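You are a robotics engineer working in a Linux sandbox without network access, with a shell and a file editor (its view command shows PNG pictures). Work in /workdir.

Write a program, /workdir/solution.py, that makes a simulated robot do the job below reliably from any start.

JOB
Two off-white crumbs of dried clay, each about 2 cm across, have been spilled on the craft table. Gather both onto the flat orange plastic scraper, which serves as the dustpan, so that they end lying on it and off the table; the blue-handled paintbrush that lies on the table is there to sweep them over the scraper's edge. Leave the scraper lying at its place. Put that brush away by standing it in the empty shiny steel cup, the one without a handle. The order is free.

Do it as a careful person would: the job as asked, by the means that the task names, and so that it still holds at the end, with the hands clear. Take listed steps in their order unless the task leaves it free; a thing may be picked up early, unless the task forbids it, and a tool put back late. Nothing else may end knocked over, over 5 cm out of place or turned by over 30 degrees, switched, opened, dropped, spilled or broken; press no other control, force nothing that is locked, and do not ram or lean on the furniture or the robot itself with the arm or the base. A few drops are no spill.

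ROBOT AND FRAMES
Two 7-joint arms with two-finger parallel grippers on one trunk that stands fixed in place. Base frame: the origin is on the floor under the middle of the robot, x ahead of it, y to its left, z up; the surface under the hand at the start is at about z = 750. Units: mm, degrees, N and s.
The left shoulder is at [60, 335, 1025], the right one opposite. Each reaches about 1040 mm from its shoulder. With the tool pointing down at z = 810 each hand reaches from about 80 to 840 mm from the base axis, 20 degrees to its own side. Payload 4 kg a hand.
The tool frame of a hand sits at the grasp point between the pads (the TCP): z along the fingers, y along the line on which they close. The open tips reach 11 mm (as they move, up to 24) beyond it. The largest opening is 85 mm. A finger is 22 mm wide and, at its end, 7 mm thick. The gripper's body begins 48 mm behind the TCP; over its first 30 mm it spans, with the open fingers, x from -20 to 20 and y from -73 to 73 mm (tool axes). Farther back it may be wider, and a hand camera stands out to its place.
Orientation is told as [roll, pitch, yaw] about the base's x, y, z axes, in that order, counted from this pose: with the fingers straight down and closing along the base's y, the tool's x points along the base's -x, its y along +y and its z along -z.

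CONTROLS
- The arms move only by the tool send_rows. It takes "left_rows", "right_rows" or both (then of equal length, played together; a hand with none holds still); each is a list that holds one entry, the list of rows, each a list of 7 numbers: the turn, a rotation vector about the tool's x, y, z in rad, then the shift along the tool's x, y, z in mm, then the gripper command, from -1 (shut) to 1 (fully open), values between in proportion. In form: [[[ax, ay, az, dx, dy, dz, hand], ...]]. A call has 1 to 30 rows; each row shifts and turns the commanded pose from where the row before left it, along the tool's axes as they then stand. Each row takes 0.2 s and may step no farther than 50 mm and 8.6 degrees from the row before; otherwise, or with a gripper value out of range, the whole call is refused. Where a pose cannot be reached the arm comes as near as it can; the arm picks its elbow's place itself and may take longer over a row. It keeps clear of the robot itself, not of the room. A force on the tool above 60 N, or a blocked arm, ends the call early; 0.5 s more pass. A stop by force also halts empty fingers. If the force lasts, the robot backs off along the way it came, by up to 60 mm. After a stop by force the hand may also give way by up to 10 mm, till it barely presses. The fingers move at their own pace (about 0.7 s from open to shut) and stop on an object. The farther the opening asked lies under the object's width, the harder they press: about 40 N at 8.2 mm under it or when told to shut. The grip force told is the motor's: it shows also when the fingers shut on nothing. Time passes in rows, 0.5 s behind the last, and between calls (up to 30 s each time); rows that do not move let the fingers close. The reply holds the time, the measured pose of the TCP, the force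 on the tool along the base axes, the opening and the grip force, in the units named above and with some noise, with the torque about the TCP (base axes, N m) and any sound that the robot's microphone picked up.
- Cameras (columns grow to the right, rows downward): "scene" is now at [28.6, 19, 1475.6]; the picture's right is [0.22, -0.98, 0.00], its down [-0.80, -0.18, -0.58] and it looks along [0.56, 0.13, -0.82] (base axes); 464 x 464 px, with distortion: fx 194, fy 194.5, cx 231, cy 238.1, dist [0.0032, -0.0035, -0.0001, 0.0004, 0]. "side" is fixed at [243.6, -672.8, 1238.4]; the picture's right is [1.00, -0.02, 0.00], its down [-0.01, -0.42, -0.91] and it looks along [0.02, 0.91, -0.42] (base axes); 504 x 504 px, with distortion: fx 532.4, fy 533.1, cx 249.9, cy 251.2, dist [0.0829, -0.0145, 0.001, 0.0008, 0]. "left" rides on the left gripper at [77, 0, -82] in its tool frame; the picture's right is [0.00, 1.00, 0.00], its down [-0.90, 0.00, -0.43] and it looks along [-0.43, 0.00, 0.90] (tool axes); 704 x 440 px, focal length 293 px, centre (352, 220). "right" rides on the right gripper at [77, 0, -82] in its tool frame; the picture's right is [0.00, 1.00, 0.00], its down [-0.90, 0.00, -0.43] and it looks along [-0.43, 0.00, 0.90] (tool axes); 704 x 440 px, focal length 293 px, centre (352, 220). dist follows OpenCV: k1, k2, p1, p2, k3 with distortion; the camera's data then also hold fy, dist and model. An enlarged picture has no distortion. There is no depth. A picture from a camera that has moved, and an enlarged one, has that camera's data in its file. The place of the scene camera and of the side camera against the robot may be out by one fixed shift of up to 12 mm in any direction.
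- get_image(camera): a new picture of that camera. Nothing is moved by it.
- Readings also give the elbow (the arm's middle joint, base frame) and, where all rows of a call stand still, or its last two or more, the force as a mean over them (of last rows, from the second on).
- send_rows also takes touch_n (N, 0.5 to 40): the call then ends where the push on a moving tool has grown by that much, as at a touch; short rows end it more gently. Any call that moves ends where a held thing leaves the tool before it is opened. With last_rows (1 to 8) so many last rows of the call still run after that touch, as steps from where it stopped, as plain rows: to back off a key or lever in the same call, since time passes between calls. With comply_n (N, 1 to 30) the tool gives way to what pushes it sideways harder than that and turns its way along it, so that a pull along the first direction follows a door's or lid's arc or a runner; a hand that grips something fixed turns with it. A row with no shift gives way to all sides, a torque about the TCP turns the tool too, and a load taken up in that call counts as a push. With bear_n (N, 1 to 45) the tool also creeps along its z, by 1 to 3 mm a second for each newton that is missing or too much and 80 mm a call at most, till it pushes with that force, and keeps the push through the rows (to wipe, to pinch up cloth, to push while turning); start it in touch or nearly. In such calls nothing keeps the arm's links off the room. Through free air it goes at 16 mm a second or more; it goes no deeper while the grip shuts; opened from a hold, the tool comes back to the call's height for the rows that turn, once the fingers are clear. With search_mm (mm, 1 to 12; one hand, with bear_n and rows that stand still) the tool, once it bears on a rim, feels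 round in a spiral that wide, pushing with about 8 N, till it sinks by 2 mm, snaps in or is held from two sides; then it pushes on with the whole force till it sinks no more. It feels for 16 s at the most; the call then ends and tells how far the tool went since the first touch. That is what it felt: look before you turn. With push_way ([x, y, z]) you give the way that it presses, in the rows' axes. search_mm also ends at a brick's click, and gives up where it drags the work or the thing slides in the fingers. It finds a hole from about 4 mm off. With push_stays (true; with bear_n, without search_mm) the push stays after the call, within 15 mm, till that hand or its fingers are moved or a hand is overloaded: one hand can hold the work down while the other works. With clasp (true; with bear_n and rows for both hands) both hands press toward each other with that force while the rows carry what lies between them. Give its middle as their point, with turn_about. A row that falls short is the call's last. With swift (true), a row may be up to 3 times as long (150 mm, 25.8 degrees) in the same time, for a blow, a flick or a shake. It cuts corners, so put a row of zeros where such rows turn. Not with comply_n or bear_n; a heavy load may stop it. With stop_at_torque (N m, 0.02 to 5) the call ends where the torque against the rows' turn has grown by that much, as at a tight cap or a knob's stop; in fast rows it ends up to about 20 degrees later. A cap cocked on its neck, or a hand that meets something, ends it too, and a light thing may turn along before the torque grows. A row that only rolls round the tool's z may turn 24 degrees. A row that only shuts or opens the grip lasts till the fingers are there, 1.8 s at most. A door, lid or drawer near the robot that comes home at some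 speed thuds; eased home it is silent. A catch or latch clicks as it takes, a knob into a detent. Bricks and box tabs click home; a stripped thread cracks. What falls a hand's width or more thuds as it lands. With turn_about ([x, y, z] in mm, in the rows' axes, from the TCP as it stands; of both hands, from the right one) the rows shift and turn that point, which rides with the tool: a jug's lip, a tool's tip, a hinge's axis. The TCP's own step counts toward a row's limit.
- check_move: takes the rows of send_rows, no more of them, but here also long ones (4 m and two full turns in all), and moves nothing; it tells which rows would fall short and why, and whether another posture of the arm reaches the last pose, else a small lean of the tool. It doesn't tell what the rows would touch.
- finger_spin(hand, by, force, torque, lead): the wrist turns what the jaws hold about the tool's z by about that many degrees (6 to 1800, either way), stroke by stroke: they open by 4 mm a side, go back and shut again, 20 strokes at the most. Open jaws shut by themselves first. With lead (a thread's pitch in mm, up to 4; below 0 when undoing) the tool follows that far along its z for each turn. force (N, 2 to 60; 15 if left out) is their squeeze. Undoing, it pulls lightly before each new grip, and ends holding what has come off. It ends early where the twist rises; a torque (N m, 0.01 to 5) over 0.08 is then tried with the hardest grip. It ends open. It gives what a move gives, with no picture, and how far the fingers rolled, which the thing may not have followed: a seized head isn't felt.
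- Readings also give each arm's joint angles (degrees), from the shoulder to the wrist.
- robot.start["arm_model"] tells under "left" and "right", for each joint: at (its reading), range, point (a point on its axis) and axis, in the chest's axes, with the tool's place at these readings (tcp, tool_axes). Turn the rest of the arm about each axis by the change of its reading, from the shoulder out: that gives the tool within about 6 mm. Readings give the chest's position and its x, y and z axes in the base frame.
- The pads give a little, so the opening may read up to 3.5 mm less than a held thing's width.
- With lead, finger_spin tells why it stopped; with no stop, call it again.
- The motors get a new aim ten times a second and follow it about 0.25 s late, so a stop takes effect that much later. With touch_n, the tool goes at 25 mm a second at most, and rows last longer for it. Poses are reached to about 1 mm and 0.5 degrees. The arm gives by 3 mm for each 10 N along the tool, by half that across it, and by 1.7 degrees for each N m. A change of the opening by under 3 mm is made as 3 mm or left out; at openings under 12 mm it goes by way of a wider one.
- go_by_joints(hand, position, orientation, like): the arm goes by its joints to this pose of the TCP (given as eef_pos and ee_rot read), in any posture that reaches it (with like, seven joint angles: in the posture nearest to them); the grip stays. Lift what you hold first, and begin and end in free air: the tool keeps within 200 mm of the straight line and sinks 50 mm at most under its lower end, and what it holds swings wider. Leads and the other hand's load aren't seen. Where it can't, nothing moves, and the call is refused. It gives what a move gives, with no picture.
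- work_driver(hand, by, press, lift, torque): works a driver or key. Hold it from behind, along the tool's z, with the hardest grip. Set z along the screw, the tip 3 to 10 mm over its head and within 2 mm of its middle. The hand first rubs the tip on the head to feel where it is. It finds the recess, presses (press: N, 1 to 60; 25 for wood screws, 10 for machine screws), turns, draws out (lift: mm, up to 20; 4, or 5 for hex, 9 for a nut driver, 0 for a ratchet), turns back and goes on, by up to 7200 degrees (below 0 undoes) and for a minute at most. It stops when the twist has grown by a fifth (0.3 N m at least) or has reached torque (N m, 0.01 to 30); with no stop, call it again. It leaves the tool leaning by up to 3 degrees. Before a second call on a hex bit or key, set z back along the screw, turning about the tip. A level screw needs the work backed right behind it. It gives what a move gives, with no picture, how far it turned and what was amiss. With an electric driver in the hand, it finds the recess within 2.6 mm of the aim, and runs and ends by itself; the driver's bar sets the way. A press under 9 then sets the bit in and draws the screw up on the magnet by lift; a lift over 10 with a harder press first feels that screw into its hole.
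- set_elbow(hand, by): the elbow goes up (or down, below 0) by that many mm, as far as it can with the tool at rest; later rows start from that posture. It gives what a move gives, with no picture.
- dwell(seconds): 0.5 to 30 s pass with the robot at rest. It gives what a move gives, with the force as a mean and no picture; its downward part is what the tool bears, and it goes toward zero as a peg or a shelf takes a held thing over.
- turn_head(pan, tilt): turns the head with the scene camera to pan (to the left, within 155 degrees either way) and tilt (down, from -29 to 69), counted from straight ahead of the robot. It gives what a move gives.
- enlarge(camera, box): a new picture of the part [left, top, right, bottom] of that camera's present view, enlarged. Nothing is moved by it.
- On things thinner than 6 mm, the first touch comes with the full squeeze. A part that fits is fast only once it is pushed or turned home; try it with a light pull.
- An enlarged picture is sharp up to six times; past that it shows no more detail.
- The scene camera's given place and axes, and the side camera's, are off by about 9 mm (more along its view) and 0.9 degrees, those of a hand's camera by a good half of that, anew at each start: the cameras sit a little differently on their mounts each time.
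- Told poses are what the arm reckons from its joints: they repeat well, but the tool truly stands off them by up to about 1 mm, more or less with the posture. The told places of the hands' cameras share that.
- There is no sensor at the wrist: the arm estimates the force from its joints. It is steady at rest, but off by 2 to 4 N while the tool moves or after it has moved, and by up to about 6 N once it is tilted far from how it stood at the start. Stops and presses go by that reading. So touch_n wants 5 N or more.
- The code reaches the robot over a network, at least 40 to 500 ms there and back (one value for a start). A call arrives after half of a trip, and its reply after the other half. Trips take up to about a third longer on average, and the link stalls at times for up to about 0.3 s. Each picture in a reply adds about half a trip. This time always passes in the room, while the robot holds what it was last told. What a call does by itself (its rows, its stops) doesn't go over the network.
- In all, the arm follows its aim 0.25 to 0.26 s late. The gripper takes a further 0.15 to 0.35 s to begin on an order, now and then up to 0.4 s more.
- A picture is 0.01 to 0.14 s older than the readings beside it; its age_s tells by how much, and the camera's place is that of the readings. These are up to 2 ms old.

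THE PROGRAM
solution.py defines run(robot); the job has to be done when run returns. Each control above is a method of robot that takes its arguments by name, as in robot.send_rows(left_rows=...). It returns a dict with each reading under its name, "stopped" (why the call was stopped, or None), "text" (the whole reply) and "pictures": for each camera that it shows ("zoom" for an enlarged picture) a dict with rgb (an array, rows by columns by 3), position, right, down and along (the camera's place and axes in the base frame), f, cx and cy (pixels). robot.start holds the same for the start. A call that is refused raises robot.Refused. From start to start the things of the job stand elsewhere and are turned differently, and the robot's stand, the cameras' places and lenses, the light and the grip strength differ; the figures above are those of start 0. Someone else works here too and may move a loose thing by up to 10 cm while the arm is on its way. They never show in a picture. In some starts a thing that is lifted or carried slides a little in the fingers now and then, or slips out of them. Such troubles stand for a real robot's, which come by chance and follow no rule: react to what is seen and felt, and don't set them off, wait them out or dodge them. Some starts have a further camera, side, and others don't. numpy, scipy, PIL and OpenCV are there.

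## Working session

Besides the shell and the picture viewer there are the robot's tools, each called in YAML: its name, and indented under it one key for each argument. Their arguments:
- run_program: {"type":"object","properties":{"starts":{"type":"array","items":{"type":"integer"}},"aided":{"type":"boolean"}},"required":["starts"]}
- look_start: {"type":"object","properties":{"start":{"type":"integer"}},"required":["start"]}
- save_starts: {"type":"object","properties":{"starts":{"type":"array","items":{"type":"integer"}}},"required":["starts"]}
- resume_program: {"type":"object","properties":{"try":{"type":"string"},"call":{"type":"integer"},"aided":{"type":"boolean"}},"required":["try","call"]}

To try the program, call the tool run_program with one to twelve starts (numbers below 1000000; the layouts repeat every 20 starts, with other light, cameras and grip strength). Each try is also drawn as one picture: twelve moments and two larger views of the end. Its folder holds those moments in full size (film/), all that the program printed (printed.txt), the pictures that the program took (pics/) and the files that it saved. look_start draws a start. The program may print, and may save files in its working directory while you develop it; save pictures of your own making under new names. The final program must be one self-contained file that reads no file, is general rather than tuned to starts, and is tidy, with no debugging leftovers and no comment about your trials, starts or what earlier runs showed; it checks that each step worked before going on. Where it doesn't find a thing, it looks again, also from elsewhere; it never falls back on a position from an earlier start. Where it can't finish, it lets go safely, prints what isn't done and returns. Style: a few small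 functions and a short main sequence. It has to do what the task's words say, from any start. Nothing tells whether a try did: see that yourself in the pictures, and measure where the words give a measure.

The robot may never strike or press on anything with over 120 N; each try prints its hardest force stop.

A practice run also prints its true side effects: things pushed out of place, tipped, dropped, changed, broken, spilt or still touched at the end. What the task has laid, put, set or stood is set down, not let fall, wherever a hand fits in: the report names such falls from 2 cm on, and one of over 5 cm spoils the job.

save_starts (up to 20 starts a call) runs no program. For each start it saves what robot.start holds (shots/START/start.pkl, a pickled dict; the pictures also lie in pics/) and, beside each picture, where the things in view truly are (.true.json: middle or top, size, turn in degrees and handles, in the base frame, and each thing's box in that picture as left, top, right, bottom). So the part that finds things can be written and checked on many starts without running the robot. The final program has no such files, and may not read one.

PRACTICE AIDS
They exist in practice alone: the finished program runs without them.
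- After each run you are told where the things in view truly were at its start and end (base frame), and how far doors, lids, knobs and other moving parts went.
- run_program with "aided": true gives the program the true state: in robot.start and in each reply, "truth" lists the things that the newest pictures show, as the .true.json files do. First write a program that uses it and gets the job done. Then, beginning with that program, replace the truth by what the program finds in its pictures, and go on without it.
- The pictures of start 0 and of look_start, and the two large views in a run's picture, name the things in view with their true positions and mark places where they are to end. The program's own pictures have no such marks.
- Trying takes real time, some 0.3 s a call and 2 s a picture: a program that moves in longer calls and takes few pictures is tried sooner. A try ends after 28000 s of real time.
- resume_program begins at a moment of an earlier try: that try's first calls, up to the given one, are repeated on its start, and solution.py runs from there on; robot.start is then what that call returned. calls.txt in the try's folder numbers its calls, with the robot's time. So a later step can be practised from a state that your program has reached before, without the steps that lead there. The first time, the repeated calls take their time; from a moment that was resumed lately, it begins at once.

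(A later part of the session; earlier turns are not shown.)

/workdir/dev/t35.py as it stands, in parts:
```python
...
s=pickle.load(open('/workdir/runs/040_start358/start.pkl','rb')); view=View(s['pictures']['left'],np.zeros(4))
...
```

```bash
cd /workdir && sed -n 1040,1565p solution.py
```

```text
        return None

    def follow(self, path, step=45.0):
        stopped = self.attempt(path, step)
        if stopped:
            raise Trouble(f"the {self.name} arm was stopped: {stopped}")

    def touch_down(self, position, axes):
        """Lowers the hand to a pose at which it should meet a surface; tells how high it met one."""
        self.follow([(position + 7 * UP, axes)], 12.0)
        self.attempt([(position - 4 * UP, axes)], 1.2, touch_n=6)
        return self.measured()[0][2] - position[2]

    def press_down(self, force, shift=0.0):
        """Presses on what the fingertips touch and draws it along; the push stays until the hand moves."""
        rows = [[0.0] * 6 + [self.command]] * 4 + self.rows([(self.position + shift, self.axes)], 6.0)
        self.send(rows[:30], bear_n=force, push_stays=True, push_way=[float(v) for v in -self.axes[2]])

    def brush_along(self, points, axes, rest):
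        """Lowers the brush to the first point, sweeps through the others and lifts it off to rest."""
        back = points[-1] + 5 * way(bearing(points[0] - points[-1]))
        down = [(point, axes) for point in (hovering(points[0], axes), points[0])]
        along = [(point, axes) for point in points[1:]]
        away = [(point, axes) for point in (back, hovering(back, axes), hovering(rest, axes))]
        if not self.can_follow(down + along + away):
            self.give_up(points[0], axes)
        self.follow(down, 12.0)
        self.follow(along, 12.5)
        self.follow(away, 15.0)

    def lift(self, height, step=15.0):
        self.position, self.axes = self.measured()
        self.attempt([(self.position + height * UP, self.axes)], step)

    def jaws(self, width):
        self.command = float(np.clip(width / 42.5 - 1, -1, 1))
        self.send([[0.0] * 6 + [self.command]])

    def picture(self):
        self.reply = {**self.reply, **self.robot.get_image(camera=self.name)}
        return self.reply["pictures"][self.name]

    def look(self):
        return View(self.picture(), self.mount)


# ---------------------------------------------------------------- the job

class Job:
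    """The robot at its work, with what it knows of the scene and of the brush in its hand."""

    def __init__(self, robot):
        self.robot = robot
        self.arms = left, right = Arm(robot, "left"), Arm(robot, "right")
        left.partner, right.partner = right, left
        self.scene = None
        self.holder = self.grip = None
        self.marks = None   # of the brush, while it sits well in the working grip
        self.drift = np.zeros(3)    # how far the robot itself has shifted the scraper
        self.touched = None         # where the scraper lay when a hand last came down on it
        self.balks = 0      # how often in a row a stroke was planned anew after a look
        self.misses = 0     # how many strokes in a row have left a crumb in front of the edge
        self.outlooks = cycle([(395.0, 0.0), (455.0, -50.0), (345.0, 70.0)])

    def balls(self, arm):
        return self.grip.balls if arm is self.holder else HAND_BALLS

    def is_clear(self, arm, path, spare):
        """Whether a path keeps clear of all things, and by spare of the tall ones where its ends allow."""
        balls, other = self.balls(arm), arm.partner
        positions, axes = map(np.array, zip(*path))
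        points = placed(positions, axes, balls)
        other_body = other.body(other.position, other.axes, self.balls(other))
        checks = [(apart(arm.body(positions, axes, balls), other_body), 0.0),
                  ((points[..., 2] - balls[:, 3]).min(axis=1) - TABLE - 12, 0.0)]
        if self.scene:
            ways = np.vstack([points[:1], points]), np.vstack([points, points[-1:]]), balls[:, 3]
            checks += [(self.scene.clearance(*ways, self.scene.crumbs), 0.0),
                       (self.scene.clearance(*ways, []), spare)]
        return all(gaps.min() > min(gaps[0], max(gaps[-1], 0), wanted) - 3 for gaps, wanted in checks)

    def travel(self, arm, position, axes):
        """Takes a hand to a pose: straight there if that is near and clear, else from above."""
        heights = (0.0, 155.0, 215.0, 290.0)[int(gap(position, arm.position) > 170):]
        for spare, height in product((25.0, 6.0), heights):
            path = arm.route(position, axes, TABLE + height)
            if self.is_clear(arm, path, spare) and arm.can_follow(path):
                return arm.follow(path[1:])
        arm.give_up(position, axes)

    def bring(self, arm, position, axes):
        self.park(arm.partner)
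        self.travel(arm, position, axes)

    def soar(self, arm, position, axes):
        """Takes a hand to a place high over the table."""
        if np.linalg.norm(arm.position - position) < 20:
            return
        if arm.position[2] < TABLE + 200:
            arm.lift(TABLE + 210 - arm.position[2], 40.0)
        try:
            arm.swing_to(position, axes)
        except self.robot.Refused:
            self.travel(arm, position, axes)

    def park(self, arm):
        """Takes a hand out of the way; one that has the brush stays over the table."""
        self.soar(arm, arm.aloft(440.0, 380.0) if arm is self.holder else arm.rest, attitude(20.0 * arm.side))

    # ------------------------------------------------------------ looking

    def overview(self, x, spread):
        """Pictures of the table from above, three with each hand."""
        views, axes = [], attitude(0.0, 25.0)
        for arm in sorted(self.arms, key=lambda arm: arm.position[1] * arm.side):
            self.soar(arm.partner, arm.partner.aloft(x, 400 + spread), axes)
            pictures = []
            for outward in (80, 240, 400):
                self.soar(arm, arm.aloft(x, outward + spread), axes)
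                pictures.append(arm.picture())
            if arm.mount is None:
                arm.mount = camera_mount(pictures, *arm.measured())
            views += [View(picture, arm.mount) for picture in pictures]
        return views

    def survey(self):
        """Finds all the things afresh, looking again from other places while one is missing."""
        for x, spread in islice(self.outlooks, 3):
            try:
                views = self.overview(x, spread)
                self.scene = read_scene(views, self.scene, self.holder is None)
                break
            except Trouble as trouble:
                missing = trouble
        else:
            raise missing
        beside = np.flatnonzero(self.scene.margins() > -15)
        if len(beside):
            self.look_for(beside)
        return True

    def look_down(self, point, height, aside=45.0):
        """A view from above in which a point stands beside the fingers, with the hand that has it easier."""
        headings, sides, extra = combinations(np.arange(0.0, 360, 30), [aside, -aside], [0.0, 50.0])
        axes = attitude(headings, 15.0)
        positions = (at_height(point, TABLE + height + extra)
                     - 50 * way(headings) + sides[:, None] * way(headings + 90))
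        costs = np.array([self.scene.move_cost(arm, positions, positions, axes, self.balls(arm), [])
                          + np.abs(wrap(headings - bearing(arm.axes[:, 0])))
                          + 0.5 * np.linalg.norm(positions - arm.position, axis=1) for arm in self.arms])
        costs += 4 * extra + 3 * np.maximum(self.scene.table.front + 100 - positions[:, 0], 0)
        hand, best = np.unravel_index(costs.argmin(), costs.shape)
        self.bring(self.arms[hand], positions[best], axes[best])
        return self.arms[hand].look()

    def notice_brush(self, view):
        found = see_brushes(view)
        if not found:
            raise Trouble("the brush is not where it should be")
        self.scene.brush = strongest(found)
        return self.scene.brush

    def notice_scraper(self, view):
        shown, scraper = fit_scraper(view, self.scene.scraper)
        if shown > 0.55:
            self.scene.move_scraper(scraper)
        return shown > 0.55

    def notice_crumb(self, view, index, reach, least):
        known, other = self.scene.crumbs[index], self.scene.crumbs[1 - index]
        found = see_crumbs(view, lambda grid: (gap(grid, known) < reach) & (gap(grid, other) > 9)
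                           & self.scene.open_table(view, grid), least)
        fits = [(strength - min(gap(point, known) / 100, 0.2), point) for strength, point in found
                if gap(point, other) > 13]
        shown = any(fit > least for fit, _ in fits)
        if shown:
            point = strongest(fits)
            height = point[2] + 2 * self.scene.is_aboard(point)
            self.scene.crumbs[index] = view.point(view.pixel(point), height)
        return shown

    def notice(self, view, wanted):
        """Brings crumbs and scraper up to date with a close view; tells whether it shows the wanted ones."""
        shown = self.scene.margins()[wanted].max() < -55 or self.notice_scraper(view)
        for index in {0, 1} - set(wanted):
            if gap(*self.scene.crumbs) < 75:
                self.notice_crumb(view, index, 12, 0.74)
        return all([self.notice_crumb(view, index, 60, 0.56) for index in wanted]) and shown

    def look_for(self, wanted):
        """Looks from above for the wanted crumbs, and for the scraper if they lie by it."""
        middle = np.mean([self.scene.crumbs[index] for index in wanted], axis=0)
        if not self.notice(self.look_down(middle, 110.0), wanted):
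            raise Trouble("a crumb or the scraper is not where it was")

    def find_scraper(self):
        if not self.notice_scraper(self.look_down(self.scene.scraper.at(40), 130.0)):
            raise Trouble("the scraper is not where it should be")

    def find_cup(self):
        """Looks at the cup from close above."""
        seen = see_cups(self.look_down(self.scene.cup, 190.0, CUP_RADIUS + 22))
        cups = [cup for strength, cup in seen if strength > 0.15 and gap(cup, self.scene.cup) < 12]
        if not cups:
            raise Trouble("the cup is not where it was")
        self.scene.cup = cups[0]

    def mind_cup(self, *places):
        """Looks at the cup before working beside it."""
        if gap(np.array(places), self.scene.cup).min() < 185:
            self.find_cup()

    # ------------------------------------------------------------ the brush

    def still_seated(self, view, slack=1.0):
        """Whether the brush still sits between the fingers as it was taken."""
        if self.holder.reading("width") < 4:
            raise Trouble("the brush is no longer in the hand")
        marks = brush_marks(view, *self.holder.measured())
        if self.marks is not None and (np.abs(marks - self.marks) / slack > (4, 9)).any():
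            self.marks = None
        return self.marks is not None

    def find_brush(self, arm, grip):
        """Hovers over the lying brush until it is seen right under the hand; gives the pose to take it."""
        for height in (110.0, 55.0, 55.0, 55.0):
            brush = self.scene.brush
            position, axes = grip.lying(brush.at(BRUSH_LENGTH), brush.heading)
            if not np.isfinite(self.scene.pick_cost(arm, grip, brush.at(BRUSH_LENGTH), brush.heading)):
                raise OutOfReach("the hand cannot take the brush where it lies now")
            self.bring(arm, position + height * UP, axes)
            found = self.notice_brush(arm.look())
            same = gap(found.point, brush.point) < 8 and abs(wrap(found.heading - brush.heading)) < 5
            if same and height < 100:
                return grip.lying(found.at(BRUSH_LENGTH), found.heading)
        raise Trouble("the brush does not lie still")

    def pick_up(self, arm, grip):
        self.mind_cup(self.scene.brush.at(BRUSH_LENGTH - grip.reach))
        arm.jaws(85)
        position, axes = self.find_brush(arm, grip)
        arm.jaws(26)
        if arm.touch_down(position - UP, axes) > 3.5:
            raise Trouble("a finger came down on something beside the brush")
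        arm.follow([(at_height(position, arm.position[2] + 0.7), axes)])
        arm.jaws(0)
        if not 4 < arm.reading("width") < 13:
            arm.jaws(26)
            raise Trouble("the fingers missed the brush")
        self.holder, self.grip, self.marks = arm, grip, None
        arm.follow([(arm.position + HOVER * UP, axes)], 12.0)
        marks = brush_marks(arm.look(), *arm.measured())
        if grip is GRIP and (np.abs(marks - (BRISTLE_LENGTH, BRUSH_LENGTH)) < (7, 16)).all():
            self.marks = marks

    def lay_down(self, taker):
        """Lays the brush on a clear place from which the taker can have it."""
        arm = self.holder
        rest = self.scene.plan_rest(arm, self.grip, taker)
        position, axes = self.grip.lying(rest.at(BRUSH_LENGTH), rest.heading)
        self.mind_cup(position)
        self.bring(arm, position + 50 * UP, axes)
        arm.touch_down(position - UP, axes)
        arm.follow([(arm.position + UP, axes)])
        arm.jaws(26)
        self.holder, self.scene.brush = None, rest
        arm.follow([(arm.position + 40 * UP, axes)], 15.0)

    def put_fingers_down(self, slide):
        self.mind_cup(slide.position, slide.position + slide.shift)
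        slide.arm.jaws(0)
        self.bring(slide.arm, slide.position + 25 * UP, slide.axes)
        if abs(slide.arm.touch_down(slide.position, slide.axes)) > 4:
            raise Trouble("the fingers did not come down where they should")

    def free_brush(self, slide):
        """Pushes the brush out from beside something that leaves no room for a hand."""
        arm = slide.arm
        self.put_fingers_down(slide)
        arm.follow([(arm.position + 2 * UP + shift, slide.axes) for shift in (0.0, slide.shift)], 4.0)
        arm.lift(60)
        self.notice_brush(self.look_down(self.scene.brush.at(90) + slide.shift, 170.0))

    def has_brush(self, arm):
        """Whether that hand holds the brush well; if not, takes a step toward that."""
        if arm is self.holder and self.marks is not None:
            return True
        if self.holder:
            self.lay_down(arm)
        pick = self.scene.plan_pick(arm)
        if pick:
            self.pick_up(*pick)
        else:
            self.free_brush(self.scene.plan_freeing(self.arms))
        return False

    # ------------------------------------------------------------ sweeping

    def line_up(self, stroke, *places):
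        """Hovers behind the crumb and looks; gives the crumb's index if the stroke still fits."""
        scene, arm = self.scene, stroke.arm
        scraper, loose = scene.scraper, len(scene.loose_crumbs())
        index = int(np.argmin(gap(np.array(scene.crumbs), stroke.crumb)))
        first, last, axes = scene.stroke_poses(*stroke[1:])
        self.mind_cup(first, last, *places)
        self.bring(arm, hovering(first, axes), axes)
        view = arm.look()
        seated = self.still_seated(view)
        if not self.notice(view, [index]):
            self.look_for([index])
            self.bring(arm, hovering(first, axes), axes)
        moved = max(gap(scene.crumbs[index], stroke.crumb), gap(scene.scraper.point, scraper.point))
        fits = seated and moved + 5 * (len(scene.loose_crumbs()) > loose) < 5 + 3 * self.balks
        self.balks = 0 if fits else self.balks + 1
        return index if fits else None

    def look_after(self, arm, index, goal):
        self.scene.crumbs[index] = goal
        view = arm.look()
        self.still_seated(view)
        if not self.notice(view, [index]):
            self.look_for([index])

    def sweep(self, stroke):
        """Pushes a crumb along the table, or along the scraper."""
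        scene = self.scene
        by_scraper = scene.scraper.local(stroke.goal)
        index = self.line_up(stroke)
        if index is not None:
            goal = scene.scraper.at(*by_scraper)
            first, last, axes = scene.stroke_poses(scene.crumbs[index], goal, stroke.hold)
            stroke.arm.brush_along([first, last], axes, last + 10 * way(bearing(first - last)))
            self.look_after(stroke.arm, index, goal)

    def pin(self, entry, by_scraper, index):
        """Presses the free hand on the scraper's handle, unless something has moved meanwhile."""
        scene, pinner = self.scene, entry.pinner
        pinner.jaws(0)
        self.travel(pinner, entry.position + 25 * UP, entry.axes)
        view = entry.stroke.arm.look()
        self.notice_crumb(view, index, 8, 0.6)
        self.notice_scraper(view)
        position = at_height(scene.scraper.at(*by_scraper), entry.position[2])
        if scene.entry_goals(scene.crumbs[index])[1] > 5 or gap(position, entry.position) > 8:
            return False
        if abs(pinner.touch_down(position, entry.axes)) > 4:
            raise Trouble("the finger did not come down on the scraper")
        pinner.press_down(18)
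        self.touched = scene.scraper
        return True

    def roll_over_edge(self, stroke, crumb):
        """Sweeps a crumb up to the scraper's edge and rolls it over; gives the place where it should land."""
        depth, side = self.scene.scraper.local(crumb)
        depth = min(depth, 0.0)     # one that stands up on the edge looks farther in than it is
        start = self.scene.scraper.at(depth, side)
        goal, _ = self.scene.entry_goals(start)
        first, last, axes = self.scene.stroke_poses(start, goal, stroke.hold)
        forward = way(bearing(last - first))
        at_edge = first + forward * (LEAD + AT_EDGE - depth)
        low, high = (at_edge + on * forward + up * UP for on, up in RAMPS[self.misses % len(RAMPS)])
        points = [at_height(first, low[2]), low, high + lag(stroke.hold) * forward]
        stroke.arm.brush_along(points, axes, first)
        self.misses += 1
        return goal

    def sweep_over_edge(self, entry):
        """Pins the scraper with the free hand while the brush takes a crumb over its edge."""
        arm, by_scraper = entry.stroke.arm, self.scene.scraper.local(entry.position)
        index = self.line_up(entry.stroke, entry.position)
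        if index is None:
            return
        waiting, goal = (arm.position, arm.axes), self.scene.crumbs[index]
        try:
            if self.pin(entry, by_scraper, index):
                goal = self.roll_over_edge(entry.stroke, self.scene.crumbs[index])
        finally:
            if np.linalg.norm(arm.position - waiting[0]) > 12:
                arm.attempt([(at_height(arm.position, waiting[0][2]), waiting[1]), waiting], 15.0)
            entry.pinner.lift(25)
            self.park(entry.pinner)
        self.look_after(arm, index, goal)
        if gap(self.scene.crumbs[index], self.scene.scraper.at(-15)) > 20:
            self.misses = 0

    def crumbs_are_aboard(self):
        """Looks at the scraper from above; tells whether both crumbs lie well on it."""
        self.look_for([0, 1])
        return self.scene.margins().min() > SAFE_MARGIN - 1

    def shift_scraper(self, slide):
        """Draws the scraper along under a fingertip."""
        if slide.arm is self.holder:
            return self.lay_down(slide.arm)
        self.find_scraper()
        self.put_fingers_down(slide)
        self.touched = self.scene.scraper
        slide.arm.press_down(6, slide.shift)
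        slide.arm.lift(40)
        self.scene.move_scraper(self.scene.scraper.shifted(slide.shift))
        self.find_scraper()

    def note_drift(self):
        if self.touched:
            self.drift += self.scene.scraper.at(48) - self.touched.at(48)
        self.touched = None

    def return_scraper(self):
        """Whether the scraper lies at its place; if not, takes a step toward that."""
        self.note_drift()
        if np.linalg.norm(self.drift) < 14:
            return True
        slide = self.scene.plan_shift(self.arms, self.holder, -self.drift)
        if slide is None:
            raise Trouble("the scraper cannot be slid back to its place")
        self.shift_scraper(slide)
        return False

    def gather(self):
        """Does the next thing toward having both crumbs on the scraper; tells whether that is done."""
        self.note_drift()
        action = self.scene.plan(self.arms, self.holder)
        if action is None:
            return self.return_scraper() and self.crumbs_are_aboard()
        if isinstance(action, Slide):
            self.shift_scraper(action)
        elif isinstance(action, Entry):
            if self.has_brush(action.stroke.arm):
                self.sweep_over_edge(action)
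        elif self.has_brush(action.arm):
            self.sweep(action)
        return False

    # ------------------------------------------------------------ putting away

    def stand_brush(self, arm):
        """Stands the brush in the cup on its handle's end and lets go; tells whether it got so far."""
        cost, position, axes = self.scene.plan_stand(arm)
        if not np.isfinite(cost):
            raise Trouble("no hand can get at the cup")
        heading, tilts = bearing(axes[:, 2]), np.linspace(15, 90 - LEAN, 8)
        above, drawn = position + 112 * UP - 12 * way(heading), position - 50 * axes[:, 2]
        raising = arm.tilting(above, heading, tilts)
        down = [(at_height(above, position[2] + 45), axes), (position + 12 * UP, axes)]
        self.bring(arm, *raising[0])
        if not arm.can_follow(raising + down + [(position, axes), (drawn, axes), (drawn + 130 * UP, axes)]):
            arm.give_up(position, axes)
        try:
            arm.follow(raising)
            if not self.still_seated(arm.look(), 1.8):
                return False
            arm.follow(down, 12.0)
            arm.attempt([(position, axes)], 2.0, touch_n=8)
            if arm.position[2] > position[2] + 8:
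                raise Trouble("the brush did not go down to the cup's floor")
            arm.jaws(40)
            self.holder = None
            arm.follow([(drawn, axes)], 10.0)
            return True
        finally:
            arm.attempt([(at_height(arm.position, position[2] + 130), arm.axes)], 25.0)
            arm.attempt(arm.tilting(arm.position, heading, tilts[::-1]))

    def put_away(self):
        """Does the next thing toward having the brush in the cup; tells whether it stands there."""
        arm = min(self.arms, key=lambda arm: self.scene.plan_stand(arm)[0] + 300 * (arm is not self.holder))
        if not self.has_brush(arm):
            return False
        self.find_cup()
        if not self.stand_brush(arm):
            return False
        if not brush_in_cup(self.look_down(self.scene.cup, 270.0), self.scene.cup):
            raise Trouble("the brush does not stand in the cup")
        return True

    def clear_hands(self):
        """Lays the brush down if a hand still has it, and takes both hands away."""
        if self.holder:
            self.lay_down(self.holder)
        self.park_both()
        return True

    # ------------------------------------------------------------ troubles

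    def park_both(self):
        for arm in sorted(self.arms, key=lambda arm: -arm.position[1] * arm.side):
            self.park(arm)

    def lift_hands(self):
        """Lifts the hands clear, and finds out whether one still has the brush."""
        for arm in self.arms:
            if arm.position[2] < TABLE + 250:
                arm.lift(min(130.0, TABLE + 270 - arm.position[2]))
        if self.holder and self.holder.reading("width") < 4:
            self.holder = None

    def carry_out(self, step, most, name):
        """Repeats a step until it tells that it is done, and starts afresh after a trouble."""
        remedy, troubles = None, []
        for _ in range(most):
            try:
                if remedy:
                    remedy()
                remedy = None
                if step():
                    return True
            except (Trouble, self.robot.Refused) as trouble:
                self.lift_hands()
                if isinstance(trouble, OutOfReach) and not remedy:
                    remedy = self.park_both
                else:
                    remedy = self.survey
                    troubles.append(trouble)
            if len(troubles) > 7:
                break
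        print(f"Not done: {name} ({troubles[-1] if troubles else 'it took too many steps'}).")
        return False


def run(robot):
    job = Job(robot)
    if job.carry_out(job.survey, 3, "any part of the job"):
        if not job.carry_out(job.gather, 80, "gathering the crumbs onto the scraper"):
            job.carry_out(job.return_scraper, 5, "leaving the scraper at its place")
        job.carry_out(job.put_away, 15, "standing the brush in the cup")
    job.carry_out(job.clear_hands, 5, "taking the hands away")
```

```bash
cd /workdir && python - <<'E'
import cv2, numpy as np
fs=['runs/057_start95017/pics/%s.png'%n for n in ['005_right','007_right','010_right','013_left','023_right','036_right','043_right','046_right','051_right']]
out=[]
for f in fs:
    im=cv2.resize(cv2.imread(f),None,fx=.7,fy=.7,interpolation=cv2.INTER_AREA)
    cv2.putText(im,f.split('/')[-1][:8],(3,12),0,.45,(255,0,0),1); out.append(im)
cv2.imwrite('dev/m1.png',np.vstack([np.hstack(out[i:i+3]) for i in range(0,len(out),3)]))
E
head -60 runs/057_start95017/calls.txt | tr '\n' ';'
```

```text
1 7.2 s go_by_joints;2 18.8 s go_by_joints;3 18.8 s get_image;4 21.7 s go_by_joints;5 21.7 s get_image;6 25.3 s go_by_joints;7 25.4 s get_image;8 30.5 s go_by_joints;9 30.7 s get_image;10 33.6 s go_by_joints;11 33.6 s get_image;12 37.2 s go_by_joints;13 37.3 s get_image;14 46.3 s go_by_joints;15 46.4 s check_move;16 49.7 s send_rows;17 49.8 s get_image;18 52.3 s send_rows;19 52.4 s check_move;20 57.8 s send_rows;21 58.7 s send_rows;22 61.6 s send_rows;23 64.3 s send_rows;24 65.5 s send_rows;25 65.6 s check_move;26 68.1 s send_rows;27 68.2 s get_image;28 70.1 s send_rows;29 70.2 s check_move;30 76.7 s send_rows;31 77.7 s send_rows;32 77.8 s get_image;33 77.9 s check_move;34 78.9 s send_rows;35 78.9 s get_image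;36 81.3 s send_rows;37 84.2 s go_by_joints;38 89.2 s go_by_joints;39 89.3 s get_image;40 91.3 s go_by_joints;41 91.4 s get_image;42 94.4 s go_by_joints;43 94.4 s get_image;44 98.4 s go_by_joints;45 98.6 s get_image;46 100.6 s go_by_joints;47 100.7 s get_image;48 103.7 s go_by_joints;49 103.8 s get_image;50 109.8 s go_by_joints;51 113.8 s go_by_joints;52 113.9 s get_image;53 117.2 s go_by_joints;54 117.3 s get_image;55 121.2 s go_by_joints;56 121.2 s get_image;57 127.6 s go_by_joints;58 127.6 s get_image;59 131.0 s go_by_joints;60 131.0 s get_image;
```

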